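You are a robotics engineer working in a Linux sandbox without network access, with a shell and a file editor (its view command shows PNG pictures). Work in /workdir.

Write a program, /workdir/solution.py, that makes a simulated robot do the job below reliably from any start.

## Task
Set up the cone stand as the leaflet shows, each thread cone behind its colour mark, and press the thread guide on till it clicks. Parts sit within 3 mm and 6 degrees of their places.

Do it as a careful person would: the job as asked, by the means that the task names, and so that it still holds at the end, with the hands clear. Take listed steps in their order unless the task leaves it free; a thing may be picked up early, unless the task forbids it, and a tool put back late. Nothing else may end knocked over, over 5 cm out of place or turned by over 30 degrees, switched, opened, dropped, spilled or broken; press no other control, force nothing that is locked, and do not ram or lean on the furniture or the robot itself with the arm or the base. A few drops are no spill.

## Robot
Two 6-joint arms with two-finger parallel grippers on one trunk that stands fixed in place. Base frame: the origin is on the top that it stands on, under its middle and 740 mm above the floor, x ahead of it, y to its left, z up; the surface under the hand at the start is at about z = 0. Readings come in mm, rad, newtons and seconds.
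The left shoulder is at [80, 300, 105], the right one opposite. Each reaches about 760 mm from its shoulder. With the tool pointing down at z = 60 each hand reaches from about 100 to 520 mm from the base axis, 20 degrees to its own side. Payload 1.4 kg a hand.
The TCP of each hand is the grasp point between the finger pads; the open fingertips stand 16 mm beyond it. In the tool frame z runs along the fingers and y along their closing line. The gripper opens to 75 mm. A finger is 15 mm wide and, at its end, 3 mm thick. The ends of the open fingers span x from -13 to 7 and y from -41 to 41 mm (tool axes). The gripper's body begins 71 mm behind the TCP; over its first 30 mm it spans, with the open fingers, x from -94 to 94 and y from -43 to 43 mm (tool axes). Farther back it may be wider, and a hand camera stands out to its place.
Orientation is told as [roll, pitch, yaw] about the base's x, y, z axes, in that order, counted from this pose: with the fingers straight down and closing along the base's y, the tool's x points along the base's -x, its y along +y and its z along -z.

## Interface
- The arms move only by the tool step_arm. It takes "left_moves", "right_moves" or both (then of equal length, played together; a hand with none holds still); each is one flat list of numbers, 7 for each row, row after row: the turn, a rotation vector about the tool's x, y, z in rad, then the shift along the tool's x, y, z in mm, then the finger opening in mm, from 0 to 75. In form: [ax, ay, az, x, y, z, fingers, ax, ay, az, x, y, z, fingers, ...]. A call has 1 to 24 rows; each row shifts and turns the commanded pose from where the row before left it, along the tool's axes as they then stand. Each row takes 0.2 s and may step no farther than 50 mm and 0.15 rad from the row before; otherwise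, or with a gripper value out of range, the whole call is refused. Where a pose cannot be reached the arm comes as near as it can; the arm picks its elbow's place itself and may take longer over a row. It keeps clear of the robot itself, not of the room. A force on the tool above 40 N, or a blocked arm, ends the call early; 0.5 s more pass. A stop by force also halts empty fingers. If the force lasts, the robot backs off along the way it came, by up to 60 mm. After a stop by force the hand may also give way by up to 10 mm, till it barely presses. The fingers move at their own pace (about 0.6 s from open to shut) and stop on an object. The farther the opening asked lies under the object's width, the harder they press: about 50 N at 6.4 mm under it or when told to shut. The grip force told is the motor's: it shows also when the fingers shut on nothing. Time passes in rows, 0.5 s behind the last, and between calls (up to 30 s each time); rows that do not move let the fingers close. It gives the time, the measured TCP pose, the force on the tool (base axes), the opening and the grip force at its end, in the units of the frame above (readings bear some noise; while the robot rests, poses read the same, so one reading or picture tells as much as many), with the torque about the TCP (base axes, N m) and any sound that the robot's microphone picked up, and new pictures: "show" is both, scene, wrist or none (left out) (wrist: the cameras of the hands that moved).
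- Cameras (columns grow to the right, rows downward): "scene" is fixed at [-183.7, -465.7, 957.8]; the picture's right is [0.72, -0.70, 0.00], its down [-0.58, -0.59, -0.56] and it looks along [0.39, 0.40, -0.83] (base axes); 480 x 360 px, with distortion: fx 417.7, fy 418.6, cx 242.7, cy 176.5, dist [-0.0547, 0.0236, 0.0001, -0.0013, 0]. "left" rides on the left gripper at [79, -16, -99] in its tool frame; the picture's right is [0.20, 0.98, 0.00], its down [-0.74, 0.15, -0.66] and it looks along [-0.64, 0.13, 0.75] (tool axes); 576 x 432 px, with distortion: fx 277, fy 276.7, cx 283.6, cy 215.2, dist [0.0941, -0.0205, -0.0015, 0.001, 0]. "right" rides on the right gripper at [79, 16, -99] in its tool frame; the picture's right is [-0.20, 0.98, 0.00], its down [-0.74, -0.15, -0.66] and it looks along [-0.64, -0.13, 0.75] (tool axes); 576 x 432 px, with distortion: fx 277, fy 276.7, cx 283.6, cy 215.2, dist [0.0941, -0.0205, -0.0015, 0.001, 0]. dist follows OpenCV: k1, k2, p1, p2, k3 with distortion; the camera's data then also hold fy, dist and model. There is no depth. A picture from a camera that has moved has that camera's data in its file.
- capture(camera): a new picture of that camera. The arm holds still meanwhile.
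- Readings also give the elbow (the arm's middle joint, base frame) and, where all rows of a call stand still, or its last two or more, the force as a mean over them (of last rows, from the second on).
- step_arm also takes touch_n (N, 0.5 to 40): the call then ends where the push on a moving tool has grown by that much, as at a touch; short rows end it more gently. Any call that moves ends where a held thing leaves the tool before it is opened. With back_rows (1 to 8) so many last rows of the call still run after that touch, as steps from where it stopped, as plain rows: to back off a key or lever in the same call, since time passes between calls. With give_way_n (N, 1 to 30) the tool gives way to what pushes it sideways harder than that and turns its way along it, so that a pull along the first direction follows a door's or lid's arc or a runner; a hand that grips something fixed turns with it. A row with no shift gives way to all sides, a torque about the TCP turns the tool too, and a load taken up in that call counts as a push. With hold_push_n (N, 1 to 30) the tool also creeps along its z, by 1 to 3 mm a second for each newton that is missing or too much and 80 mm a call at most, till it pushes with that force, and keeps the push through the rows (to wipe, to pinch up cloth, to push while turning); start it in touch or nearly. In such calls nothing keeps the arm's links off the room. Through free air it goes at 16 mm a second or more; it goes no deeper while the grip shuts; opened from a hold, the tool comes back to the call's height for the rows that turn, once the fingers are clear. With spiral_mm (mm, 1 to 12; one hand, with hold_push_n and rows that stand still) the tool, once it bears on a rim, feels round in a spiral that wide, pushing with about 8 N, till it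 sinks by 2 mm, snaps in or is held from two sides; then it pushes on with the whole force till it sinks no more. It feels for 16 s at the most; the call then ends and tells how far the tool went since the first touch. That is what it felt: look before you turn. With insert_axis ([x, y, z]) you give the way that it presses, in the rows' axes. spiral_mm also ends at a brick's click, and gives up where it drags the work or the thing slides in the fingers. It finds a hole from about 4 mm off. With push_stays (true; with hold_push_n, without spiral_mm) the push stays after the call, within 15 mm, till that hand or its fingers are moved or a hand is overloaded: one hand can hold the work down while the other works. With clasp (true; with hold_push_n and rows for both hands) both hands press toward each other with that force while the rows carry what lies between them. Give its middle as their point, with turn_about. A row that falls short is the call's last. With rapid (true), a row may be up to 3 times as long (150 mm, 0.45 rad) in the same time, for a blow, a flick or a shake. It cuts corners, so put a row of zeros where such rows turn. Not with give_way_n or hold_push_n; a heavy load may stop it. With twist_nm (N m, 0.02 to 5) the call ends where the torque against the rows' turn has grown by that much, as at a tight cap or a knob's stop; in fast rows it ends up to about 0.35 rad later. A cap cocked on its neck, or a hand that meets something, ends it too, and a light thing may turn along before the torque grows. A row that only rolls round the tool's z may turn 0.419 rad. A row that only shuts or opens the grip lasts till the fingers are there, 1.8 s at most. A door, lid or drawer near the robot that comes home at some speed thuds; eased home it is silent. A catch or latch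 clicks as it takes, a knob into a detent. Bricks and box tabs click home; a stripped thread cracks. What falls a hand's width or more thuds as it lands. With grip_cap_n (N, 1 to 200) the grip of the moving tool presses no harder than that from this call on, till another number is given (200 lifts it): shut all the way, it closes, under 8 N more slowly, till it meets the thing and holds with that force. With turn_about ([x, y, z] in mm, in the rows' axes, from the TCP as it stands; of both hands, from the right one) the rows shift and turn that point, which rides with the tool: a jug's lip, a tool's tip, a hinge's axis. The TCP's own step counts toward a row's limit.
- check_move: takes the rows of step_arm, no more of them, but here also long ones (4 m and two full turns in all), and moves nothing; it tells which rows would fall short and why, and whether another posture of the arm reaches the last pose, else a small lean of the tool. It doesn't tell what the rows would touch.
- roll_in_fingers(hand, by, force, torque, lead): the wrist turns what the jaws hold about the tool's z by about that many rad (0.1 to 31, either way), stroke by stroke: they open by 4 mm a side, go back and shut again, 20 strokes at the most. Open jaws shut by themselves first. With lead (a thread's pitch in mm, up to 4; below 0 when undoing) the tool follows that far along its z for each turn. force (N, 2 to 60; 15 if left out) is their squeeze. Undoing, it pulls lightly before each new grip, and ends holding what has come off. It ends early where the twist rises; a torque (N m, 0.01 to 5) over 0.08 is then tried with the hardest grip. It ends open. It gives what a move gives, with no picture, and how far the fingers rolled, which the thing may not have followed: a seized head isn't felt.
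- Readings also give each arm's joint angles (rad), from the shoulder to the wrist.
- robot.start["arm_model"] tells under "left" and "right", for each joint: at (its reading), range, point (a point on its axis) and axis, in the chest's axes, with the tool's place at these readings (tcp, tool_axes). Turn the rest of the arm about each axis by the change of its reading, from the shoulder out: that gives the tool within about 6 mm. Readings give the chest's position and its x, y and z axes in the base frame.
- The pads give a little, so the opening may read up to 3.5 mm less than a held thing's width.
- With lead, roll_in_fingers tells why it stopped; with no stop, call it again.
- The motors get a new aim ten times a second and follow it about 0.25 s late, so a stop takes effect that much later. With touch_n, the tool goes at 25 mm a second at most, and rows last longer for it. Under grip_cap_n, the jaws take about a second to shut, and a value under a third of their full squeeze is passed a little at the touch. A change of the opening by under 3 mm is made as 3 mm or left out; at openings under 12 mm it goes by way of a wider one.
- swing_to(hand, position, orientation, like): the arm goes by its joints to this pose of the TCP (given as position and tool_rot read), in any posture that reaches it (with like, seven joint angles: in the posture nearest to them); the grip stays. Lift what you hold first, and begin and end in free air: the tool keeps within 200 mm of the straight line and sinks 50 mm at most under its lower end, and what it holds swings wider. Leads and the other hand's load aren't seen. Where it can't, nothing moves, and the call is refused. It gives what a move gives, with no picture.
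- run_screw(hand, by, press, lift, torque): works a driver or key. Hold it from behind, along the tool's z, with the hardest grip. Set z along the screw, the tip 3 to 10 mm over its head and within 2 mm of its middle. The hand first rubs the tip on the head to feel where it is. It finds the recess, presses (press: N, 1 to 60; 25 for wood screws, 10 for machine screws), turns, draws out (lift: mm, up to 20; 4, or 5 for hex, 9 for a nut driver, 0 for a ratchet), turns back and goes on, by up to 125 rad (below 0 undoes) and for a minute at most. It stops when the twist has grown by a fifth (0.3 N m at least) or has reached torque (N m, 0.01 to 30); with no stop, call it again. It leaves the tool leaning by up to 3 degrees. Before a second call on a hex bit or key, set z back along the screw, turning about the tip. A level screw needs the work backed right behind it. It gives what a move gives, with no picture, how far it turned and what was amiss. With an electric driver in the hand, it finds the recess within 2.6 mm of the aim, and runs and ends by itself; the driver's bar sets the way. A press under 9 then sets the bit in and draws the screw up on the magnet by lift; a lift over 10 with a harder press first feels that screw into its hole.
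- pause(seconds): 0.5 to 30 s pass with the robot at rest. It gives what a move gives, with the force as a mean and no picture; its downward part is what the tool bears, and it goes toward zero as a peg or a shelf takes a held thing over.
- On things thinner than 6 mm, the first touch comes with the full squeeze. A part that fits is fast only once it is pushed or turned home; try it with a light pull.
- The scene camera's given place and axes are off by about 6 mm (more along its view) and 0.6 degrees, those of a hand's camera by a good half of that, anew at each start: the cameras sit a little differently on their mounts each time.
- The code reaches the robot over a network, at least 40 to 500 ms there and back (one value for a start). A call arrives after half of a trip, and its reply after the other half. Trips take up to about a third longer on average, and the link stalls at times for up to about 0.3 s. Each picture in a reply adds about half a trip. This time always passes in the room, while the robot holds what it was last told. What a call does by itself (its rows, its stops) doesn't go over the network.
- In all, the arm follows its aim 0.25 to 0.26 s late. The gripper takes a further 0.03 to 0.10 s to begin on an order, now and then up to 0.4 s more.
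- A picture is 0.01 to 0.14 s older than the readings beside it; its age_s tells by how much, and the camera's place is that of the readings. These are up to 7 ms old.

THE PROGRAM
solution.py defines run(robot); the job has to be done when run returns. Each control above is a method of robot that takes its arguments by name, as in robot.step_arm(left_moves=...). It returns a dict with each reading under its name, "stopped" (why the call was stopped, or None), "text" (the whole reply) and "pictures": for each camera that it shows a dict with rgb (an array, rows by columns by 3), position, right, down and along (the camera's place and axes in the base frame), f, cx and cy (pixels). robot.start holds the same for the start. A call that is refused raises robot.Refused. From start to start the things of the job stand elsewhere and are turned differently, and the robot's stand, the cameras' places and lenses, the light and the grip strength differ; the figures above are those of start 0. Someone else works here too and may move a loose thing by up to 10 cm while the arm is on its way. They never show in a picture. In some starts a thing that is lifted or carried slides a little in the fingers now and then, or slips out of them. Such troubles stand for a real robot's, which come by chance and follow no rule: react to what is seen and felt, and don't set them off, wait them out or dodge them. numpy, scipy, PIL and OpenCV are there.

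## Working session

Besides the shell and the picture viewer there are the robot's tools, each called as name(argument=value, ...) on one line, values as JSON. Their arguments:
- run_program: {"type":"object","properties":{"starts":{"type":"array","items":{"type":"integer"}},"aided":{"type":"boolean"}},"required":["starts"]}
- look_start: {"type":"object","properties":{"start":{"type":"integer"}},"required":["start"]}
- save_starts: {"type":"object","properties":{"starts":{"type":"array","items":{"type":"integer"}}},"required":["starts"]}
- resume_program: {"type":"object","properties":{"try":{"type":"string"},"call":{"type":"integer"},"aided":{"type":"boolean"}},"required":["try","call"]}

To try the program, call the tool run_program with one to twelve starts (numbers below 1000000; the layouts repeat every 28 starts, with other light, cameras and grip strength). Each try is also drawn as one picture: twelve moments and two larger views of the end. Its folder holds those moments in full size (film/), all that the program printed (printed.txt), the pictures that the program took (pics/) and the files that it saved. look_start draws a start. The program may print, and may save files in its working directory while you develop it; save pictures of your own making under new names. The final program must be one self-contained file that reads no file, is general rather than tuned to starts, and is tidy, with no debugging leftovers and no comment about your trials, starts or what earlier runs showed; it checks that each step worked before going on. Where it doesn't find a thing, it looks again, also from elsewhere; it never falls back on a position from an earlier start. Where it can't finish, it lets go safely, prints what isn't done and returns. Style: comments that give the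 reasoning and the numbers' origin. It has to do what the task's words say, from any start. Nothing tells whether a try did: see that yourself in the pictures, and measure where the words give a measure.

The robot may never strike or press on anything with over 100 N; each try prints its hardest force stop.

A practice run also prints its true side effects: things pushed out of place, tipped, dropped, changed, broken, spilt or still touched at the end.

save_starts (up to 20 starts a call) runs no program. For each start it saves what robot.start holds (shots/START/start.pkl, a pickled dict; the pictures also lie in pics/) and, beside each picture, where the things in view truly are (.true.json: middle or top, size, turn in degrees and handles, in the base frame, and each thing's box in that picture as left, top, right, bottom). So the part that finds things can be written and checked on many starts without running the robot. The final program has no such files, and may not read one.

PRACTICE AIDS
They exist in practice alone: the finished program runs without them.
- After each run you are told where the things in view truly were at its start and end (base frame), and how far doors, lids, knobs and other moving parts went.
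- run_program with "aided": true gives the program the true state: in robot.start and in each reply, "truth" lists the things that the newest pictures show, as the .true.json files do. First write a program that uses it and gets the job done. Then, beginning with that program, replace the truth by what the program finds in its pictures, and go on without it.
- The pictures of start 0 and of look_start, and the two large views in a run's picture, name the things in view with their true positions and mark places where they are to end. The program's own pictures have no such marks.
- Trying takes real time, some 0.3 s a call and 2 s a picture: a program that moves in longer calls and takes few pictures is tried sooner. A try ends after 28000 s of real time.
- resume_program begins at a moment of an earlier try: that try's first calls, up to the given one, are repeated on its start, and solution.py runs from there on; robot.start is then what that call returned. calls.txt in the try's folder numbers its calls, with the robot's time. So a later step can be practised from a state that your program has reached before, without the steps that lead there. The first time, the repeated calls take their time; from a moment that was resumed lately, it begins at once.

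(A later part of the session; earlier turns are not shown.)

```bash
cd /workdir; cat src/a_geometry.py src/b_arm.py
```

```text
"""Sets up the cone stand in the leaflet's order: felt pads, cone holders, thread cones, mast, thread guide.

The joint readings are degrees off, so the arms first calibrate themselves on what their cameras see. Things are
located by fitting their outlines to the hand cameras' pictures. Every move is planned against convex shapes of all
known things; a part that no single grip can bring to its place goes by way of the table. Before a part goes on, it
and the stand are measured in the same pictures, which cancels what is left of the arm's error.

Units are mm, rad and N. Sizes of things and of the hand were measured in pictures unless a comment says otherwise.
"""
from collections import namedtuple
from itertools import islice, permutations

import cv2
import numpy as np
from scipy.linalg import block_diag
from scipy.optimize import least_squares
from scipy.spatial import ConvexHull
from scipy.spatial.transform import Rotation

DEG = np.pi / 180
X, Y, UP = np.eye(3)
HERE = np.eye(4)


class Trouble(Exception):
    """A step did not work out as expected."""


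# ---------------------------------------------------------------- poses (4 x 4; leading axes broadcast)

def turn(vector):
    vector = np.asarray(vector, float)
    return Rotation.from_rotvec(vector.reshape(-1, 3)).as_matrix().reshape(vector.shape + (3,))


def pose(place=(0, 0, 0), matrix=np.eye(3)):
    place = np.asarray(place, float)
    result = np.zeros(np.broadcast_shapes(place.shape[:-1], matrix.shape[:-2]) + (4, 4))
    result[..., :3, :3], result[..., :3, 3], result[..., 3, 3] = matrix, place, 1
    return result


def about(axis, angle, place=(0, 0, 0)):
    return pose(place, turn(np.multiply.outer(angle, axis)))


def inverse(p):
    back = np.swapaxes(p[..., :3, :3], -1, -2)
    return pose(-(back @ p[..., :3, 3:])[..., 0], back)


def apply(p, points):
    points = np.asarray(points, float)
    if points.ndim == 1:
        return p[..., :3, :3] @ points + p[..., :3, 3]
    return points @ np.swapaxes(p[..., :3, :3], -1, -2) + p[..., None, :3, 3]


def shifted(p, by):
    return pose(p[..., :3, 3] + by, p[..., :3, :3])


def nudged(p, step):
    """The pose moved by step = (turn, shift), both along its own axes."""
    return p @ pose(step[..., 3:], turn(step[..., :3]))


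def step_between(a, b):
    """The step with nudged(a, step) == b."""
    d = inverse(a) @ b
    vector = Rotation.from_matrix(d[..., :3, :3].reshape(-1, 3, 3)).as_rotvec()
    return np.concatenate([vector.reshape(d.shape[:-2] + (3,)), d[..., :3, 3]], -1)


def between(a, b, count):
    """`count` poses on the straight way from a to b, the last being b."""
    return nudged(a, np.outer(np.arange(1, count + 1) / count, step_between(a, b)))


def where(p):
    return p[..., :3, 3]


def yaw_of(p):
    return np.arctan2(p[..., 1, 0], p[..., 0, 0])


def lean_of(p):
    return np.arccos(np.clip(p[..., 2, 2], -1, 1))


def norm(v):
    return np.sqrt((v * v).sum(-1))


def unit(v):
    return v / np.maximum(norm(v), 1e-9)[..., None]


def spread(degrees, mm):
    """Covariance of a step, from the standard deviations of its turn and shift."""
    return np.diag(np.r_[np.ones(3) * degrees * DEG, np.ones(3) * mm] ** 2)


def carried(offset):
    """Turns a step of a pose p into the same motion as a step of p @ offset."""
    back = offset[:3, :3].T
    return np.block([[back, np.zeros((3, 3))], [back @ np.cross(np.eye(3), offset[:3, 3]).T, back]])


def circle(count):
    return np.arange(count) * 2 * np.pi / count


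def grid(*axes):
    return np.stack(np.meshgrid(*axes, indexing="ij"), -1).reshape(-1, len(axes)).astype(float)


# ---------------------------------------------------------------- convex solids (as sets of corner points)

def block(width, depth, *heights):
    return grid((-width / 2, width / 2), (-depth / 2, depth / 2), heights)


def lathe(*profile, count=32):
    """Rings about z; the profile lists (radius, height)."""
    a = circle(count)
    return np.vstack([np.c_[r * np.cos(a), r * np.sin(a), np.full(count, z)] for r, z in profile])


def rounded(width, depth, radius, *heights):
    ring = apply(about(UP, np.pi / 32), lathe(*[(radius, z) for z in heights]))
    ring[:, :2] += np.sign(ring[:, :2]) * (width / 2 - radius, depth / 2 - radius)
    return ring


def along_x(points):
    return points[:, [2, 0, 1]]


# The widest gap between two convex solids along any direction is a lower bound of their distance. These directions
# (the six axes first) are some 10 degrees apart, which gives away a few mm at most.
COMPASS = np.vstack([np.eye(3), -np.eye(3)] + [lathe((np.cos(e), np.sin(e)), count=int(48 * np.cos(e)))
                                               for e in np.arange(-80, 81, 10) * DEG]).astype(np.float32)
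FAR = 45.0     # gaps wider than this are all alike


class Obstacles:
    def __init__(self, solids):
        self.extent = np.array([(s @ COMPASS.T).max(0) for s in solids], np.float32)

    def gap(self, bodies):
        """The least gap to any of the bodies, for each of their poses; a body is [pose, corner, xyz]."""
        least = np.full(len(bodies[0]), FAR, np.float32)
        for body in bodies:
            body = body.astype(np.float32)
            rough = (np.c_[body.min(1), -body.max(1)][:, None] - self.extent[:, :6]).max(2)
            n, m = np.nonzero(rough < least[:, None])
            rows, index = np.unique(n, return_inverse=True)
            near = np.full((len(rows), len(COMPASS)), np.inf, np.float32)
            for corner in body[rows].swapaxes(0, 1):
                np.minimum(near, corner @ COMPASS.T, out=near)
            np.minimum.at(least, n, (near[index] - self.extent[m]).max(1))
        return least


# ---------------------------------------------------------------- the arms

DOWNWARD = pose(matrix=np.diag([-1.0, 1.0, -1.0]))    # the tool pose from which roll, pitch and yaw are counted
JOINTS = [0, 1, 3, 4, 5, 6]                           # the third of the seven readings is a fixed joint
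WIDE_OPEN = 75.0


def aimed(yaw, tilt):
    """A tool with a level closing line, its fingers tilted from straight down toward the heading `yaw`."""
    return about(UP, yaw) @ about(Y, -tilt) @ DOWNWARD


def finger_solids(opening):
    """Tip and root of each wedge-shaped finger, in tool axes."""
    waist = [(7.1, 7.45, -11.1), (7.1, 0, -11.1), (-28.5, 0.7, -11.1)]
    tip = np.array([(7, 0, 16), (7, 2.73, 16), (-5.1, 0, 16), (-5.1, 2.73, 16)] + waist)
    root = np.array(waist + [(7.3, 26.8, -58), (7.3, 0, -58), (-72.7, 4.7, -58)])
    return [(s + Y * opening / 2) * (1, side, 1) for side in (1, -1) for s in (tip, root)]


class Chain:
    """An arm's kinematics in closed form: a turntable, three parallel pitch joints and two crossing wrist joints.

    Points in the arm's upright plane are complex numbers (radius - i height), so a pitch is a multiplication.
    """

    def __init__(self, model, chest):
        points = apply(chest, np.array(model["point"])[JOINTS])
        axes = unit(np.array(model["axis"])[JOINTS]) @ chest[:3, :3].T
        tool = chest @ pose(model["tcp"], Rotation.from_matrix(np.transpose(model["tool_axes"])).as_matrix())
        wrist = points[5] + axes[5] * ((points[4] - points[5]) @ axes[5])
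        self.foot = points[0] * (1, 1, 0)
        ahead, nose = np.cross(axes[1], UP), np.cross(tool[:3, 2], axes[1])
        sense = np.sign((axes * [UP, axes[1], axes[1], axes[1], -nose, tool[:3, 2]]).sum(1))    # the arms are mirrored
        flat = (np.vstack([points[1:4], wrist]) - self.foot) @ (ahead - 1j * UP)
        self.shoulder, self.upper, self.fore = flat[0], abs(flat[1] - flat[0]), abs(flat[2] - flat[1])
        self.hand = (flat[3] - flat[2]) / (unit(nose) @ (ahead - 1j * UP))
        self.wrist = apply(inverse(tool), wrist)
        self.limits = np.sort(sense * (np.array(model["range"]).T - model["at"])[:, JOINTS], 0) + self.angles(tool)
        self.limits[0, 2] = 0.3    # a straighter elbow adds no reach worth having and can't be steered finely

    def frames(self, q):
        """Poses of the upper arm, forearm, wrist motor and tool."""
        frame = about(UP, q[..., 0], self.foot)
        frames = []
        for k, link in enumerate((self.shoulder, self.upper, self.fore)):
            frame = frame @ about(Y, q[..., k + 1], (link.real, 0, -link.imag))
            frames.append(frame)
        frame = frame @ about(-X, q[..., 4], (self.hand.real, 0, -self.hand.imag)) @ about(-UP, q[..., 5])
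        return frames + [frame @ DOWNWARD @ pose(-self.wrist)]

    def tool(self, q):
        return self.frames(q)[3]

    def angles(self, tool):
        """Joint angles with the elbow up; out of reach, the elbow comes out straight, which is past its limit."""
        w = apply(tool, self.wrist) - self.foot
        heading = np.arctan2(w[..., 1], w[..., 0])
        m = about(UP, -heading) @ tool @ DOWNWARD
        pitch = np.arctan2(m[..., 0, 2], m[..., 2, 2])
        span = norm(w[..., :2]) - 1j * w[..., 2] - self.shoulder - self.hand * np.exp(1j * pitch)
        elbow = np.arccos(np.clip((abs(span) ** 2 - self.upper ** 2 - self.fore ** 2)
                                  / (2 * self.upper * self.fore), -1, 1))
        shoulder = np.angle(span) - np.angle(self.upper + self.fore * np.exp(1j * elbow))
        return np.stack([heading, shoulder, elbow, pitch - shoulder - elbow, np.arcsin(np.clip(m[..., 1, 2], -1, 1)),
                         -np.arctan2(m[..., 1, 0], m[..., 1, 1])], -1)


# The palm with its racks, the wrist behind it and the camera with its stalk; all but the racks are grown by 4 mm.
def palm_solids(sign):
    camera = grid((62, 100), (-20 - 16 * sign, 20 - 16 * sign), (-124, -81))
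    stalk = np.vstack([camera[camera[:, 2] < -100], grid((-30,), (-12, 12), (-150, -118))])
    return [grid((-99, 10), (-52, 52), (-58, -90)), lathe((36, -90), (36, -200), count=8) - 44 * X, camera, stalk]


LINKS = [grid((115, 295), (-40, 40), (-35, 35)), grid((-35, 280), (-35, 35), (-35, 55)),
         np.vstack([grid((-35, 60), (-38, 38), (35,)), grid((-35, 104), (-38, 38), (-45, -110))])]
HAND_MASS = np.array([-40.0, 0, -100])     # about the middle of the gripper's body

# What an arm's readings may be off by (standard deviations): joint zeros, sag of four joints for 300 mm of lever,
# the arm's footing, and the camera's mount once that is measured against the fingers.
ERROR_SIZES = np.r_[[3 * DEG] * 6, [0.5 * DEG] * 4, [0.3 * DEG] * 3, [2.0] * 3, [0.2 * DEG] * 3, [0.6] * 3]
STIFFNESS = np.array([80, 80, 80, 10, 10, 10]) * 1000.0    # of the joints, N mm / rad, from lag against force
FINGERTIP = np.array([7.0, 0, 16])         # the lowest corner of fingers that tilt forward
PINCH = np.array([2.0, 0, 10])             # about where the fingers meet the parts
HARDEST_PUSH = 36                          # push fits take up to 30 N, and the arm stops itself at 40
DEAD_BAND = 7.0                            # by how much a command may turn back before the tool follows
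TOUCH = 10.0                               # friction alone seldom shows as that much in a slow, straight move
ROW_MM, ROW_RAD = 35.0, 0.12               # well inside the longest row allowed


class Arm:
    """One arm. All poses that go in and out are true poses, as far as `errors` tells them from the readings."""

    def __init__(self, robot, side):
        start = robot.start
        self.robot, self.side, self.sign = robot, side, 1 if side == "left" else -1
        self.chain = Chain(start["arm_model"][side], pose(start["chest position"], np.transpose(start["chest axes"])))
        self.palm = palm_solids(self.sign)
        self.errors = np.zeros(len(ERROR_SIZES))
        self.opening = WIDE_OPEN
        self.load, self.grip = None, None       # the thing held, and how
        self.heard = ""
        self.note(start)
        self.mount = self.given_mount = inverse(self.reading) @ camera_of(start["pictures"][side])
        self.mount_support = 0.5                # a fit of the fingers must be better than this to count

    def note(self, reply):
        angles = reply[self.side + "_tool_rot"]
        self.reading = pose(reply[self.side + "_position"], Rotation.from_euler("xyz", angles).as_matrix()) @ DOWNWARD
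        self.width, self.reply = reply[self.side + "_opening"], reply
        self.heard += str(reply.get("heard", ""))
        return reply

    @property
    def holding(self):
        return self.width > 1.5 and self.reply[self.side + "_gripper_force"] > 1

    def slack(self, q, errors):
        """True minus read joint angles."""
        frames = self.chain.frames(q)
        mass = apply(frames[3], HAND_MASS)
        pivots = [(where(f), f[..., :3, 1]) for f in frames[:3]]
        pivots.append((apply(frames[3], self.chain.wrist), frames[2][..., :3, 0]))
        levers = np.stack([np.cross(mass - point, axis)[..., 2] for point, axis in pivots], -1)
        result = np.zeros_like(q) + errors[:6]
        result[..., 1:5] += errors[6:10] * levers / 300
        return result

    def footing(self, errors):
        return nudged(pose(self.chain.foot), errors[10:16]) @ pose(-self.chain.foot)

    def true_angles(self, reading, errors):
        q = self.chain.angles(reading)
        return q + self.slack(q, errors)

    def true_camera(self, reading, errors):
        return self.footing(errors) @ self.chain.tool(self.true_angles(reading, errors)) @ nudged(self.mount, errors[16:])

    @property
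    def q(self):
        return self.true_angles(self.reading, self.errors)

    @property
    def tool(self):
        return self.tool_at(self.q)

    @property
    def camera(self):
        return self.true_camera(self.reading, self.errors)

    def tool_at(self, q):
        return self.footing(self.errors) @ self.chain.tool(q)

    def angles_for(self, tool):
        return self.chain.angles(inverse(self.footing(self.errors)) @ tool)

    def room(self, q):
        """How far the joints stay from their limits, both as they are and as they are read."""
        low, high = self.chain.limits + np.sort([np.zeros(6), self.errors[:6]], 0)[::-1]
        return np.minimum(q - low, high - q).min(-1)

    def strain(self, tool, margin=0.025):
        """A cost for the posture at these tool poses; infinite where they are out of reach."""
        q = self.angles_for(tool)
        room = self.room(q)
        outside = norm((apply(tool, self.chain.wrist) - self.chain.foot)[..., :2]) > 65     # off the turntable's axis
        cost = np.maximum(0, 1 - room / 0.2) ** 2 + 0.2 * q[..., 4] ** 2 + 0.05 * q[..., 5] ** 2
        return np.where((room > margin) & outside, cost, np.inf)

    def drawn_in(self, heading, radius):
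        """A tool pose over the table's things, close to the arm's foot, from which the camera sees them well."""
        return about(UP, heading, self.chain.foot) @ shifted(aimed(0, 17 * DEG), (radius, 0, 125 + 0.35 * radius))

    def bodies(self, q, opening=None, loaded=True):
        """The solids of the fingers, hand, links and load, at these joint angles."""
        frames = [self.footing(self.errors) @ f for f in self.chain.frames(q)]
        hand = finger_solids(self.width if opening is None else opening) + self.palm
        if loaded and self.load:
            hand = hand + [apply(inverse(self.grip.tool), s) for s in self.load.kind.solids]
        return [apply(frames[3], s) for s in hand] + [apply(f, s) for f, s in zip(frames, LINKS)]

    def load_gap(self, q):
        """How far the load stays from the arm's own upper arm and forearm."""
        frames = self.chain.frames(q)
        load = frames[3] @ inverse(self.grip.tool)
        return np.min([Obstacles([link]).gap([apply(inverse(frame) @ load, s) for s in self.load.kind.solids])
                       for frame, link in zip(frames, LINKS[:2])], 0)

    def steps_along(self, path):
        """Rows through these joint angles.

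        They are steps from the present reading. So whatever the soft joints lag behind their command is kept, and
        each move makes up for what the one before fell short.
        """
        read = path - self.slack(path - self.errors[:6], self.errors)
        poses = np.concatenate([self.reading[None], self.chain.tool(read)])
        steps = []
        for a, b in zip(poses, poses[1:]):
            step = step_between(a, b)
            part = np.concatenate([a[None], between(a, b, int(max(norm(step[:3]) / ROW_RAD, norm(step[3:]) / ROW_MM)) + 1)])
            steps += list(step_between(part[:-1], part[1:]))
        return steps

    def play(self, steps, **options):
        """Sends steps as rows; returns why they were stopped, if they were."""
        for first in range(0, len(steps), 24):
            rows = [float(v) for step in steps[first:first + 24] for v in (*step, self.opening)]
            if self.note(self.robot.step_arm(**{self.side + "_moves": rows}, **options))["stopped"]:
                break
        return self.reply["stopped"]

    def follow(self, path, **options):
        """Goes through these joint angles; tells whether a touch that was asked for ended that early."""
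        for _ in range(12):
            stopped = self.play(self.steps_along(path), **options)
            if not stopped or (options and "left the tool" not in stopped):
                return bool(stopped)
            # Felt that gives way is at times taken for lost. Then the fingers still press on it.
            if "left the tool" not in stopped or not self.holding:
                break
            path = path[norm(path - self.q).argmin():]
        raise Trouble(f"the {self.side} arm {stopped}")

    def slide(self, goal, pace=12.0, **options):
        """Goes straight to a tool pose, `pace` mm a row."""
        step = step_between(self.tool, goal)
        count = int((norm(step[3:]) + 150 * norm(step[:3])) / pace) + 1
        return self.follow(self.angles_for(between(self.tool, goal, count)), **options)

    def approach(self, goal, way, within=1.0):
        """Comes to a tool pose along the direction `way`; returns how far short of it the hand was held up.

        A joint at rest sticks and then jumps, but one that keeps going one way keeps a steady lag. So the rest of
        the way is halved again and again, and each step makes up for the one before.
        """
        lost = 0.0
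        for _ in range(10):
            miss = where(goal) - where(self.tool)
            rest = miss @ way
            if rest < -2 or (rest < 1.5 and norm(miss - rest * way) < within):
                break
            aim = shifted(goal, -max(0, rest / 2 - 2) * way)
            stopped = self.slide(aim, 3.5, touch_n=TOUCH)
            lost += DEAD_BAND if stopped else (where(aim) - where(self.tool)) @ way
            if lost > 1.9 * DEAD_BAND:
                return (where(goal) - where(self.tool)) @ way
        return 0.0

    def sink(self, depth, force=TOUCH):
        """Goes straight down from where the tool is, till it bears on something; returns how far it got."""
        goal = shifted(self.tool, -depth * UP)
        for _ in range(12):       # friction may pass for a touch, but not twice at one place
            before = where(self.tool)[2]
            stopped = self.slide(shifted(self.tool, (where(goal)[2] - before) * UP), 4.0, touch_n=force)
            if not stopped or before - where(self.tool)[2] < 2:
                break
        return depth - (where(self.tool) - where(goal))[2]

    def yielding(self, q):
        """How far each joint gives way, for each newton with which the fingertips press straight down."""
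        heights = apply(self.tool_at(q[..., None, :] + 1e-4 * np.eye(7, 6, -1)), FINGERTIP)[..., 2]
        return (heights[..., :1] - heights[..., 1:]) / 1e-4 / STIFFNESS

    def press(self, done):
        """Presses down on what the fingertips touch, 3 N more at a time, till done() holds; then eases off.

        A command that merely went down would also push sideways, since the wrist is softer than the arm. So each
        joint's command goes ahead by just what that joint will give way.
        """
        ramp = self.chain.tool(self.chain.angles(self.reading) + np.outer(np.arange(HARDEST_PUSH + 1), self.yielding(self.q)))
        for level in range(3, HARDEST_PUSH + 1, 3):
            if self.play(step_between(ramp[level - 3:level], ramp[level - 2:level + 1])):
                raise Trouble(f"the {self.side} arm {self.reply['stopped']}")
            force = np.array(self.reply[self.side + "_force"])
            if done() or force[2] > HARDEST_PUSH - 3 or force[2] < 0.6 * level - 4 or norm(force[:2]) > 8:
                break
        self.play(step_between(ramp[level:0:-1], ramp[level - 1::-1]))

    def fingers(self, opening, **options):
        self.opening = float(min(opening, WIDE_OPEN))
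        self.play([np.zeros(6)] * 3, **options)


def camera_of(picture):
    axes = np.transpose([picture["right"], picture["down"], picture["along"]])
    return pose(picture["position"], Rotation.from_matrix(axes).as_matrix())
```

```bash
cd /workdir; cat src/c_vision.py
```

```text
# ---------------------------------------------------------------- pictures and outline fitting

FAINTEST = 0.02            # contrast of the faintest edge that counts; grain and wood figure stay under it
BLEED = 0.45               # pixels by which a bright ground eats into the outline of a dark part
EITHER = (0, 0, 0)         # the tone of bare metal, which may be lighter or darker than what is behind it

# Colours are told by three sums of log R, G, B: brightness, blue over red, green over both. Counted from those of
# the table's wood in the same picture, they don't depend on exposure or cast, and the last two not on shade either.
HUE_AXES = np.array([[1 / 3, -1, -0.5], [1 / 3, 0, 1], [1 / 3, 1, -0.5]], np.float32)
WOOD_HUE = (-0.52, 0.045)
LOOKS = {"dark": ((-0.65, 0.46, -0.06), (1.1, 0.3, 0.15)),       # middle and spread
         "pale": ((0.4, 0.37, -0.03), (0.8, 0.22, 0.15)),
         "metal": ((0.0, 0.3, -0.045), (2.0, 0.33, 0.06)),
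         "timber": ((0.3, 0.09, 0.04), (2.0, 0.16, 0.04)),
         "yellow": ((-0.37, -1.24, 0.56), (1.5, 0.6, 0.35)),
         "green": ((-0.55, 0.62, 0.53), (1.5, 0.45, 0.3)),
         "red": ((-0.8, -0.77, -0.65), (1.5, 0.5, 0.4)),
         "blue": ((-0.58, 1.35, -0.15), (1.5, 0.55, 0.3))}


def ahead_of_lens(c, near=8.0):
    """A convex solid in camera coordinates, cut off just in front of the lens."""
    front = c[:, 2] > near
    if front.all() or not front.any():
        return c[front]
    a, b = c[front][:, None], c[~front][None]
    cut = a + (b - a) * ((a[..., 2] - near) / (a[..., 2] - b[..., 2] + 1e-9))[..., None]
    return np.vstack([c[front], cut.reshape(-1, 3)])


def silhouette(c, step):
    """Points on the outline of a convex solid, `step` rad apart, and the outline's direction there."""
    c = ahead_of_lens(c)
    if len(c) < 3:
        return np.zeros((0, 3)), np.zeros((0, 3))
    hull = cv2.convexHull((1000 * c[:, :2] / c[:, 2:]).astype(np.float32), returnPoints=False).ravel()
    a, b = c[hull], c[np.roll(hull, -1)]
    ends = np.r_[0, np.cumsum(norm(unit(a) - unit(b)) + 1e-9)]
    count = max(8, int(ends[-1] / step))
    at = (np.arange(count) + 0.5) * ends[-1] / count
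    k = np.searchsorted(ends, at) - 1
    t = (at - ends[k]) / (ends[k + 1] - ends[k])
    t = t * norm(a)[k] / (t * norm(a)[k] + (1 - t) * norm(b)[k])
    return a[k] + (b - a)[k] * t[:, None], unit(b - a)[k]


class View:
    """A picture, the camera pose believed for it, and the part of it that the robot itself does not cover."""

    def __init__(self, picture, camera):
        self.camera = camera
        self.rgb = cv2.GaussianBlur(np.asarray(picture["rgb"], np.float32), (0, 0), 0.6)
        self.size = np.array(self.rgb.shape[1::-1])
        self.focal = np.array([picture["f"], picture.get("fy", picture["f"])], float)
        self.centre = np.array([picture["cx"], picture["cy"]], float)
        self.dist = np.array(picture.get("dist", np.zeros(5)), float)
        self.free = np.zeros(self.rgb.shape[:2], np.uint8)
        self.free[4:-4, 4:-4] = 1

    def pixels(self, c):
        n = c[..., :2] / np.maximum(c[..., 2:], 1.0)
        x, y = n[..., 0], n[..., 1]
        k1, k2, p1, p2, k3 = self.dist
        r = np.minimum(x * x + y * y, 2.0)     # the polynomial holds only as far as the picture's corners
        radial = 1 + r * (k1 + r * (k2 + r * k3))
        bent = np.stack([x * radial + 2 * p1 * x * y + p2 * (r + 2 * x * x),
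                         y * radial + 2 * p2 * x * y + p1 * (r + 2 * y * y)], -1)
        return bent * self.focal + self.centre

    def local(self, points):
        return apply(inverse(self.camera), points)

    def lookup(self, image, c):
        """An image's values at points in camera coordinates; those at its corner for points behind the lens."""
        p = (np.clip(self.pixels(c), 0, self.size - 1) * (c[..., 2:] > 9)).round().astype(int)
        return image[p[..., 1], p[..., 0]]

    def colours(self, pixels):
        p = pixels.astype(np.float32)
        return cv2.remap(self.rgb, p[..., 0], p[..., 1], cv2.INTER_LINEAR, borderMode=cv2.BORDER_REPLICATE)

    def likeness(self, look):
        """An image of how much each pixel has a look (see LOOKS): +1 fully, -1 not at all, 0 where the robot is."""
        hues = cv2.GaussianBlur(np.log(self.rgb + 8) @ HUE_AXES, (0, 0), 1.0)
        sample = hues[::3, ::3][self.free[::3, ::3] > 0]
        wood = sample[(np.abs(sample[:, 1:] - WOOD_HUE) < (0.25, 0.12)).all(1)]
        reference = np.median(wood, 0) if len(wood) > 200 else np.r_[np.median(sample[:, 0]), WOOD_HUE]
        middle, width = LOOKS[look]
        return np.clip(3 * (1 - norm((hues - reference - middle) / width)), -1, 1) * self.free

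    def blot(self, image, solids, margin):
        """Clears the image where these solids show, and `margin` pixels round them."""
        for solid in solids:
            rim = silhouette(self.local(solid), 0.03)[0]
            if len(rim):
                polygon = np.clip(self.pixels(rim), -3000, 3000).round().astype(np.int32)
                cv2.fillPoly(image, [polygon], 0)
                cv2.polylines(image, [polygon], True, 0, 2 * margin)
        return image


class Outline:
    """The outline of a convex solid or face. `tone` weighs R, G, B so that the inside is the higher.

    `greyer` adds the ratio of blue to red, which tells grey things from wood and ignores their shadows and ribs.
    """

    def __init__(self, points, tone, weight=1.0, keep=None, facing=None, greyer=0.0):
        self.points, self.weight = points, weight
        self.tone = np.r_[np.divide(tone, np.abs(tone).sum() or 1), greyer]
        self.keep = keep          # picks, from points and the eye in the thing's axes, those on real edges
        self.facing = facing      # a face shows only from the side of this normal


def hidden(points, eye, screens):
    """Which points are behind a screen, or before one that looks the same. A screen is (faces, pose, alike)."""
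    result = np.zeros(len(points), bool)
    for faces, place, alike in screens:
        normals = faces[:, :3] @ place[:3, :3].T
        outside = normals @ (eye - where(place)) + faces[:, 3]
        rate = (points - eye) @ normals.T
        t = -outside / np.where(np.abs(rate) < 1e-9, 1e-9, rate)
        leave = np.minimum(np.where(rate >= 0, t, np.inf).min(1), np.inf if alike else 1 - 4 / norm(points - eye))
        result |= np.where(rate < 0, t, 0).max(1) < leave
    return result


class Edges:
    """Points on a thing's outlines, as one view should show them."""

    def __init__(self, view, outlines, place, screens=()):
        to_camera = inverse(view.camera) @ place
        back = inverse(to_camera)
        eye, rows = where(back), [np.zeros((0, 11))]
        for line in outlines:
            if line.facing is None or unit(eye - line.points.mean(0)) @ line.facing > 0.15:
                c, along = silhouette(apply(to_camera, line.points), 4 / view.focal[0])
                keep = line.keep(apply(back, c), eye) if line.keep and len(c) else np.ones(len(c), bool)
                rows.append(np.c_[c, along, np.tile([*line.tone, line.weight], (len(c), 1))][keep])
        rows = np.vstack(rows)
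        rows = rows[view.lookup(view.free, rows[:, :3]) > 0]
        rows = rows[~hidden(apply(view.camera, rows[:, :3]), where(view.camera), screens)]
        c = rows[:, :3]
        self.view, self.tone, self.weight, self.pixels = view, rows[:, 6:10], rows[:, 10], view.pixels(c)
        self.tangent = unit(view.pixels(c + 0.1 * rows[:, 3:6]) - self.pixels)
        self.outward = self.tangent[:, ::-1] * (1, -1)
        per_mm = np.stack([((view.pixels(c + 0.05 * axis) - self.pixels) * self.outward).sum(1) / 0.05
                           for axis in to_camera[:3, :3].T], 1)
        self.slopes = np.c_[np.cross(apply(back, c), per_mm), per_mm]    # outward pixels per unit of a step

    def consensus(self, contrast, roughness, reach):
        """How far out each edge lies if the whole outline is shifted to where it fits best.

        That is where it meets the most contrast, and where no edges of the ground run on into it.
        """
        shifts = grid(*[np.arange(-reach, reach + 1)] * 2)
        shifts = shifts[norm(shifts) <= reach]
        strength = np.tanh(cv2.GaussianBlur(contrast, (5, 1), 1.0).clip(0) / (3 * FAINTEST)) - np.tanh(roughness / (3 * FAINTEST))
        outs = self.outward @ shifts.T
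        score = self.weight @ np.take_along_axis(strength, outs.round().astype(int) + reach, 1) / self.weight.sum()
        return outs[:, (score - 0.15 * (norm(shifts) / reach) ** 2).argmax(), None]

    def measure(self, reach, whole=False):
        """How far out each edge truly lies (pixels), and whether one was found within reach.

        Matching the outline as a `whole` first keeps a thin thing's one side from being taken for its other.
        """
        if not len(self.pixels):
            return np.zeros(0), np.zeros(0, bool)
        s = np.arange(-reach - 2, reach + 3.0)
        across = self.pixels[:, None] + s[None, :, None] * self.outward[:, None]
        colours = sum(self.view.colours(across + k * self.tangent[:, None]) for k in (-1.2, 0, 1.2)) / 3
        grey = np.log((colours[..., 2] + 8) / (colours[..., 0] + 8)) * colours.mean((1, 2))[:, None]
        change, level = colours[:, :-2] - colours[:, 2:], (colours[:, :-2] + colours[:, 2:]).mean(2) + 30
        fall = np.where(self.tone[:, :3].any(1)[:, None], np.einsum("nsc,nc->ns", change, self.tone[:, :3]),
                        np.abs(change).mean(2)) + self.tone[:, 3:] * (grey[:, :-2] - grey[:, 2:])
        contrast = (fall / level)[:, 1:-1]
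        peak = (fall[:, 1:-1] >= fall[:, :-2]) & (fall[:, 1:-1] > fall[:, 2:]) & (contrast > FAINTEST)
        odd = s[2:-2] / reach
        if whole:
            inside = across[:, 2:-2] - 3 * self.outward[:, None]
            one, other = (self.view.colours(inside + k * self.tangent[:, None]) for k in (-1.5, 1.5))
            roughness = np.abs(one - other).mean(2) / ((one + other).mean(2) + 30)
            odd = (s[2:-2] - self.consensus(contrast, roughness, reach)) / 3
        merit = peak * (np.abs(odd) < 2) * np.sqrt(np.clip(contrast, 0, 0.3)) * np.exp(-0.5 * odd ** 2)
        k, n = merit.argmax(1) + 1, np.arange(len(fall))
        before, at, after = fall[n, k - 1], fall[n, k], fall[n, k + 1]
        fraction = 0.5 * (before - after) / np.minimum(before - 2 * at + after, -1e-6)
        return s[k + 1] + np.clip(fraction, -0.5, 0.5) + BLEED * (self.tone[:, 0] * self.tone[:, 3] < 0), merit.max(1) > 0


class Thing:
    """A kind of thing at a pose that is known to within the covariance `doubt`."""

    def __init__(self, kind, place, doubt=None, seat=None):
        self.kind, self.place, self.doubt = kind, place, doubt
        self.seat = seat                      # for a part that is mounted, its pose on the base
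        self.shown, self.count = 0, 0         # how many of its outline points a fit sought, and found in place
        self.support = 0.0                    # the share of those found

    @property
    def convincing(self):
        """Whether a fit found the thing. A base that is off along its length would still meet its long edges."""
        return self.count >= 20 and self.support > (0.66 if self.kind.name == "base" and self.shown > 150 else 0.5)

    def solids(self):
        return [apply(self.place, s) for s in self.kind.solids]


VIEW_DOUBT = spread(0.3, 2.0)      # how far two calibrated views may disagree about a thing
SWELL = 0.25                       # pixels by which blur may widen or narrow a thing; so size tells little of distance


def fit(views, things, others=(), reaches=(9, 6, 3, 2), whole=0):
    """Refines some things' poses on their edges and returns them as new things, in the first view's frame.

    A thing with a seat rides on the first thing, and counts toward its support. Each further view may be a little
    off as a whole; what it then tells is how the things lie to each other. The first `whole` rounds match outlines
    as a whole.
    """
    count, pivot = len(things), things[0].place
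    riding = np.array([t.seat is not None for t in things])
    guesses = [t.place if t.seat is None else t.seat for t in things] + [pivot] * len(views[1:])
    doubts = [t.doubt for t in things] + [VIEW_DOUBT] * len(views[1:])
    prior, poses = np.linalg.inv(block_diag(*doubts, SWELL ** 2 * np.eye(count * len(views)))), np.array(guesses)

    def places():
        return np.where(riding[:, None, None], poses[0] @ poses[:count], poses[:count])

    for number, reach in enumerate(reaches):
        slopes, columns, now = [], [], places()
        for v, view in enumerate(views):
            shift = poses[count + v - 1] @ inverse(pivot) if v else HERE
            scene = [(t.kind, shift @ p) for t, p in [*zip(things, now), *((t, t.place) for t in others)]]
            for k, (kind, place) in enumerate(scene[:count]):
                edges = Edges(view, kind.outlines, place, kind.screens(view, place, scene[:k] + scene[k + 1:]))
                slope = np.zeros((len(edges.weight), len(poses), 6))
                slope[:, k] = edges.slopes * (1, 1, not kind.round, 1, 1, 1)
                if riding[k]:
                    slope[:, 0] = edges.slopes @ carried(poses[k])
                if v:
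                    slope[:, count + v - 1] = edges.slopes @ carried(inverse(pivot) @ now[k])
                slopes.append(slope.reshape(-1, 6 * len(poses)))
                columns.append((*edges.measure(reach, number < whole), edges.weight, np.full(len(slope), k)))
        slope = np.c_[np.vstack(slopes), block_diag(*[np.ones((len(s), 1)) for s in slopes])]
        offset, seen, weight, owner = map(np.concatenate, zip(*columns))
        step, drift = np.zeros(len(prior)), np.r_[step_between(np.array(guesses), poses).ravel(), np.zeros(len(slopes))]
        for scale in reach * np.array([1.0, 0.5, 0.3, 0.22, 0.22]):
            trust = seen * weight / (1 + ((offset - slope @ step) / scale) ** 2) ** 2
            trust = trust / (0.5 + 0.15 * reach) ** 2     # neighbouring points err together
            information = (slope.T * trust) @ slope + prior
            step = np.linalg.solve(information, (slope.T * trust) @ offset - prior @ drift)
        poses = nudged(poses, step[:6 * len(poses)].reshape(-1, 6))
    met, doubt = seen & (np.abs(offset - slope @ step) < 0.9), np.linalg.inv(information)
    results = [Thing(t.kind, place, doubt[6 * k:6 * k + 6, 6 * k:6 * k + 6]) for k, (t, place) in enumerate(zip(things, places()))]
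    for k, result in enumerate(results):
        mine = (owner == k) | (riding[owner] & (k == 0))
        result.shown, result.count = mine.sum(), (met & mine).sum()
        result.support = weight[met & mine].sum() / max(weight[mine].sum(), 1e-9)
    return results


def clearest(views, corners, count):
    """The indices of those views that show the most of some points, from nearest."""
    merits = np.array([v.lookup(v.free, v.local(corners)).mean() / norm(corners.mean(0) - where(v.camera)) for v in views])
    return [k for k in np.argsort(-merits)[:count] if merits[k] > 0.4 * merits.max()]


def sweep(views, images, kind, stances, spots, apart):
    """Rough poses, best first, at which the images (+1 like the kind, -1 unlike, 0 unknown) show its shape.

    Poses at one spot differ by the angle `apart` at least.
    """
    scores, pitch = np.zeros((len(stances), len(spots))), kind.pitch
    cells = np.unique((spots / (10 * pitch)).round(), axis=0, return_inverse=True)[1].ravel()
    shapes = [(core, 1 / len(kind.cores)) for core in kind.cores] + [(hole, -0.25) for hole in kind.holes]
    for cell in range(cells.max(initial=-1) + 1):      # the outline hardly changes within a cell
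        near = cells == cell
        places = shifted(stances, spots[near].mean(0))
        chosen = clearest(views, apply(places[::7], np.vstack(kind.cores)).reshape(-1, 3), 3)
        for view, image in ((views[v], images[v]) for v in chosen):
            shifts = ((spots[near] - spots[near].mean(0)) @ view.camera[:3, :3])[:, None]
            for k, to_camera in enumerate(inverse(view.camera) @ places):
                for shape, weight in shapes:
                    rim, along = silhouette(apply(to_camera, shape), 2.5 * pitch / norm(where(to_camera)))
                    if len(rim):
                        out = 0.8 * pitch * unit(np.cross(along, rim))
                        contrast = view.lookup(image, rim - out + shifts) - view.lookup(image, rim + out + shifts)
                        scores[k, near] += weight * contrast.mean(1) / (len(chosen) + 0.5)
    while scores.size and scores.max() > 0.1:
        k, n = np.unravel_index(scores.argmax(), scores.shape)
        yield shifted(stances[k], spots[n])
        similar = norm(step_between(stances[k], stances)[:, :3]) < apart
        scores[np.ix_(similar, norm(spots - spots[n]) < 4 * pitch)] = 0
```

```bash
cd /workdir; cat src/d_things.py
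```

```text
# ---------------------------------------------------------------- the things (origin: middle of the underside)

DARK = (-1, -1, -1)


class Kind:
    """What all things of one kind share.

    `solids` are kept clear of; the first `flat` of them are supports that lie on the table and hide nothing.
    `cores` have the kind's `look` and `holes` don't; they serve to find it, in steps of `pitch` mm.
    `outlines` serve to measure it. `stances` are the ways in which it may rest, at about one of the `levels`.
    `turns` map it onto itself; `lookalikes` don't, but give it much the same outline.
    """

    def __init__(self, name, look, solids, outlines, cores=None, holes=(), flat=0, stances=(HERE,), levels=(0,),
                 turns=1, lookalikes=(), pitch=4.0):
        self.name, self.look, self.solids, self.outlines, self.levels = name, look, solids, outlines, levels
        self.cores, self.holes, self.flat, self.pitch = solids[:1] if cores is None else cores, holes, flat, pitch
        self.stances, self.turns, self.round = np.array(stances), about(UP, circle(turns)), turns > 4
        self.lookalikes = lookalikes
        self.faces = [np.unique(ConvexHull(s).equations.round(3), axis=0) for s in solids[flat:]]
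        corners = np.vstack(self.cores)
        self.middle = (corners.min(0) + corners.max(0)) / 2
        self.radius = norm(np.vstack(solids) - self.middle).max()

    def screens(self, view, place, others):
        """What may hide this thing's outlines: its own solids (shrunk by 1 mm) and others near the line of sight."""
        result = [(faces + (0, 0, 0, 1.0), place, False) for faces in self.faces]
        sight = apply(place, self.middle) - where(view.camera)
        for kind, other in others:
            to = apply(other, kind.middle) - where(view.camera)
            if norm(unit(to) - unit(sight)) < 1.2 * (kind.radius / norm(to) + self.radius / norm(sight)):
                result += [(faces - (0, 0, 0, 1.5), other, kind.look == self.look == "dark") for faces in kind.faces]
        return result

    def headed(self, stance):
        """A stance in all the headings that look different: 15 degrees apart, or 5 if a core is long."""
        poses = about(UP, circle(24 if np.ptp(np.vstack(self.cores), axis=0).max() < 120 else 72)) @ stance
        alike = [k for k, p in enumerate(poses) if k and norm(step_between(p, stance @ self.turns)[:, :3]).min() < 0.01]
        return poses[:min(alike, default=None)]

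    def nearest(self, place, other):
        """Of the poses that look like `place`, the one that is turned least from `other`."""
        if self.round:
            return place @ about(UP, yaw_of(inverse(place) @ other))
        alike = place @ self.turns
        return alike[norm(step_between(alike, other)[:, :3]).argmin()]


class Grip:
    """A way to hold a part: the tool's pose in the part's axes, and the part's width between the fingers."""

    def __init__(self, spot, tool, touch, width, cost=0.0):
        self.tool = pose(spot) @ tool @ pose(np.negative(touch))     # `touch`, in tool axes, meets the part's `spot`
        self.width, self.cost = width, cost


class Part(Kind):
    """A kind of thing that the robot handles.

    `depth`: how far it slides onto its seat. `squeeze`: the grip force. `play`: how much wider the fingers open.
    `shut` is the opening asked for in a grip, and `held` the part's shape then.
    """

    def __init__(self, *args, grips, depth, squeeze, play, levels=(5,), **options):
        super().__init__(*args, levels=levels, **options)
        self.depth, self.squeeze, self.play, self.shut, self.held = depth, squeeze, play, 0, self
        tools = np.array([g.tool for g in grips])
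        gaps = Obstacles(self.solids).gap([apply(tools, s) for s in palm_solids(1) + palm_solids(-1)])
        self.grips = [g for g, gap in zip(grips, gaps) if gap > 3]


def lying(angle, height, length):
    """The stance of a round part on its side."""
    return about(Y, angle * DEG, (0, 0, height)) @ pose((0, 0, -length / 2))


def tilt_cost(tilt):
    """Up to 30 degrees the camera looks well down on the part; beyond that its view gets too flat."""
    return (np.clip(tilt - 25, 0, 65) / 14) ** 2 + (max(0, 10 - tilt) / 25) ** 2


def slanted(height, touch, width, tilts, yaw=0.0, cost=0.0):
    return [Grip(height * UP, aimed(yaw, t * DEG), touch, width, cost + tilt_cost(t)) for t in tilts]


def pad():
    """The fingertips' lowest corner stays 2 mm over the pad's underside, and 2.5 mm to the side of its middle.

    Felt gives way in the grip and turns oval; 10 mm of that make some 4 N, which is ample for a few grams.
    """
    grips = [Grip((-2.5, 0, 2), aimed(0, t * DEG), FINGERTIP, 59, tilt_cost(t)) for t in (5, 12, 18, 24, 30, 36)]
    solid, rim = lathe((29.5, 0), (29.5, 8), count=24), lathe((29.5, 0.7), (29.5, 7.3))
    part = Part("felt pad", "dark", [solid], [Outline(rim, DARK, greyer=1.5)], turns=24, levels=(15, 4), grips=grips,
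                depth=72, squeeze=12, play=10)
    part.shut = 49
    oval = (1, part.shut / 59, 1)
    part.held = Kind(part.name, "dark", [solid * oval], turns=24,
                     outlines=[Outline(rim * oval, DARK, greyer=1.5), Outline(lathe((3.5, 8)) * oval, DARK, 2, facing=UP)])
    return part


def holder():
    """Its eight fins make a ragged outline, which therefore counts less than its round foot and bore."""
    whole = lathe((18, 0), (18, 2.5), (14.2, 36), (12, 42))
    outlines = [Outline(whole, DARK, keep=lambda p, eye: p[:, 2] < 4, greyer=2),
                Outline(whole, DARK, 0.5, keep=lambda p, eye: p[:, 2] >= 4, greyer=2),
                Outline(lathe((3.27, 42.7)), DARK, facing=UP), Outline(lathe((3.27, 0)), DARK, facing=-UP)]
    return Part("cone holder", "dark", [lathe((18, 0), (14.5, 36), (12.3, 42), count=16)], outlines, turns=24,
                stances=(HERE, lying(95, 16, 42)), lookalikes=[about(X, np.pi, 42 * UP)], depth=64, squeeze=15, play=16,
                grips=slanted(22, (1, 0, 9), 32, (-60, -45, -30, 0, 10, 18, 25, 32, 40, 48, 60, 75, 90, 135, 150)))


THREADS = {"yellow": (0.5, 0.5, -1), "green": (-1, 1, 0), "red": (1, -1, 0), "blue": (-1, 0, 1)}    # their tones


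def cone(colour):
    thread = ((27, 7.5), (20.8, 89.2), (19.6, 95))
    outlines = [Outline(lathe(*thread), THREADS[colour], keep=lambda p, eye: p[:, 2] < 92),
                Outline(lathe((9.8, 106)), DARK, facing=UP),
                Outline(lathe((14.15, 95), (12.1, 106)), (0, 0, 1), keep=lambda p, eye: p[:, 2] > 96)]
    solids = [lathe((27, 0), *thread, count=16), lathe((14.15, 95), (12.1, 106), count=12)]
    grips = slanted(74, (1, 0, 8), 44, (-45, -30, 0, 10, 18, 25, 32, 40, 48)) + slanted(55, (1, 0, 8), 47, (-60, -45, 45, 60, 90))
    return Part(colour + " thread cone", colour, solids, outlines, cores=[lathe(*thread, count=16)], turns=24,
                stances=(HERE, lying(94.3, 23.5, 106)), pitch=5.5, grips=grips, depth=64, squeeze=25, play=14)


MAST_LENGTH = 196.0


def mast():
    """Its faces mirror much the same colour, so only its silhouette shows. Both ends are chamfered."""
    bar = block(14, 8, 0, MAST_LENGTH)
    outline = Outline(np.vstack([block(14, 8, 2, MAST_LENGTH - 2), block(12, 6, 0, MAST_LENGTH)]), EITHER)
    grips = [g for height, cost in ((183, 0), (165, 0.1), (135, 0.5)) for yaw, width in ((0, 8), (np.pi / 2, 14))
             for g in slanted(height, (0, 0, 6), width, (10, 20, 30, 40, 50, 60, 75, 90), yaw, cost)]
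    grips += [Grip((0, 3, height), aimed(np.pi / 2, t * DEG), (-5.1, 0, 16), 14, 3 + tilt_cost(t))     # for when it lies flat
              for height in (180, 150) for t in (55, 65, 77, 90)]
    for grip in grips:      # the other hand's camera guides the mast, so a flat view of it does less harm
        grip.cost *= 0.2
    part = Part("mast", "metal", [bar], [outline], turns=2, pitch=3.0, grips=grips, depth=28, squeeze=40, play=18,
                stances=[about(X, np.pi / 2, (0, MAST_LENGTH / 2, 4))], levels=(4,))
    part.turns = np.concatenate([part.turns, about(X, np.pi, MAST_LENGTH * UP) @ part.turns])    # both ends are alike
    return part


HUB_TOP = 26.5


def guide():
    """It is held by its rod, beside the hub: so the hand may lean any way, as it must to reach the mast's top."""
    hub, height = block(23.5, 19.45, 0, HUB_TOP), 23.5
    rods = [along_x(lathe((2, a), (2, b), count=8)) + height * UP for a, b in ((-140, -70), (-70, -12), (12, 70), (70, 140))]
    eyelets = [block(14, 14, 17, 22) + u * X for u in SPINDLES]
    rod = along_x(lathe((2, -140), (2, 140), count=12)) + height * UP
    outlines = [Outline(hub, DARK, greyer=1.5), Outline(rod, EITHER, 0.5, keep=lambda p, eye: np.abs(p[:, 0]) > 16)]
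    grips = [Grip((25, 0, height), about(X, lean * DEG) @ aimed(0, tilt * DEG), (1, 0, 10), 4,
                  max(0, abs(lean) - 45) / 30 + tilt / 100)
             for lean in (-90, -75, -60, -48, -36, -24, -12, 0, 12, 24, 36, 48, 60, 75, 90) for tilt in (0, 16, 30)]
    return Part("thread guide", "dark", [hub] + rods + eyelets, outlines, turns=2, pitch=3.0, grips=grips, depth=18,
                squeeze=50, play=12, stances=(HERE, about(X, np.pi / 2, (0, 13, 10)), about(X, np.pi, HUB_TOP * UP)))


SPINDLES = (-132, -54, 54, 132)       # along the base's x; the colour marks lie on their -y side
PLATE_TOP, SOCKET_TOP, SPINDLE_TOP = 12.0, 39.6, 84.0


def marks():
    return [block(31.8, 10.85, PLATE_TOP) + (u, -38.4, 0) for u in SPINDLES]


def base(colours=None):
    """Each mark shows best in the channel that its colour lacks; until the colours are read, all channels count."""
    plate, socket = rounded(343.4, 95.6, 16.4, 2.6, 11.3), block(23.55, 19.5, PLATE_TOP, SOCKET_TOP)
    spindles = [lathe((3, PLATE_TOP), (3, 81), (1.3, SPINDLE_TOP), count=12) + u * X for u in SPINDLES]
    lacks = {"yellow": (0, 0, -1), "green": (-1, 0, 0), "red": (0, -1, 0), "blue": (-1, 0, 0)}
    outlines = [Outline(plate, (-0.4, 0, 1), 0.7, keep=lambda p, eye: p[:, 2] > 10.5),
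                Outline(rounded(343.7, 95.25, 16.4, 3.1, 11.6), (-0.7, 0, 1), 0.2, keep=lambda p, eye: p[:, 2] < 5),
                Outline(socket, DARK), Outline(block(14.2, 8.2, SOCKET_TOP), DARK, facing=UP)]
    outlines += [Outline(m, lacks[colours[k]] if colours else DARK) for k, m in enumerate(marks())]
    outlines += [Outline(s, EITHER, 0.3) for s in spindles]
    return Kind("base", "pale", [block(344, 96, 0, PLATE_TOP), socket] + spindles, outlines, [plate],
                [socket] + marks(), flat=1, pitch=6.0)


BOARD_TOP = 8.0


def board(name, width, depth, pegs, turns):
    """A wooden tray. The edges of its top are the ones to see: on the far side as outline, on the near side as ridge."""
    slab = block(width, depth, 0, BOARD_TOP)
    outlines = [Outline(block(width, depth, BOARD_TOP + 0.3), (0, 1, 0))]
    return Kind(name, "timber", [slab] + pegs, outlines, flat=1, turns=turns, pitch=7.0)


# The pad tray has a 3 x 3 grid of places, 76 mm apart: four pads on pedestals, four bare pegs, the mast's socket.
PAD_PLACES = np.array([(-76, -76, 15), (0, -76, 15), (76, -76, 15), (-76, 0, 15)], float)
BARE_PEGS = np.array([(0, 0, 0), (76, 0, 0), (-76, 76, 0), (0, 76, 0)], float)
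MAST_PLACE = np.array([76, 76, BOARD_TOP])


def tray():
    pegs = [lathe((2.7, BOARD_TOP), (2.7, 25), count=8) + (x, y, 0) for x, y, _ in (*PAD_PLACES, *BARE_PEGS)]
    return board("pad tray", 224, 224, pegs + [block(24, 20, 0, 26) + MAST_PLACE], 1)


def full_tray():
    """The tray with its pads on: their pattern is easy to find, and it tells which way round the tray lies."""
    pads = [PAD.outlines[0].points + p for p in PAD_PLACES]
    solids = TRAY.solids[:1] + [PAD.solids[0] + p for p in PAD_PLACES] + [MAST.solids[0] + MAST_PLACE]
    return Kind("pad tray", "dark", solids, TRAY.outlines + [Outline(p, DARK, greyer=1.5) for p in pads], pads, flat=1, pitch=8.0)


def leaflet():
    """An A3 sheet that leans back by 27 degrees; the origin is the middle of its lower edge."""
    sheet = np.array([(x, y, z) for x, z in ((0, 0), (134, 265)) for y in (-210, 210)], float)
    lower = np.minimum(sheet, (50.6, 999, 100))
    return Kind("leaflet", "pale", [np.vstack([sheet, sheet[:2] + 193 * X])],
                [Outline(sheet, (-0.5, 0, 1), keep=lambda p, eye: p[:, 2] < 60)], [lower], pitch=12.0)


PAD, HOLDER, MAST, GUIDE = pad(), holder(), mast(), guide()
CONES = {colour: cone(colour) for colour in THREADS}
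TRAY = tray()
FULL_TRAY, LEAFLET = full_tray(), leaflet()
CONE_TRAY = board("cone tray", 190, 190, [], 4)
REST = board("guide rest", 90, 56, [block(14, 8, BOARD_TOP, 27)], 2)
```

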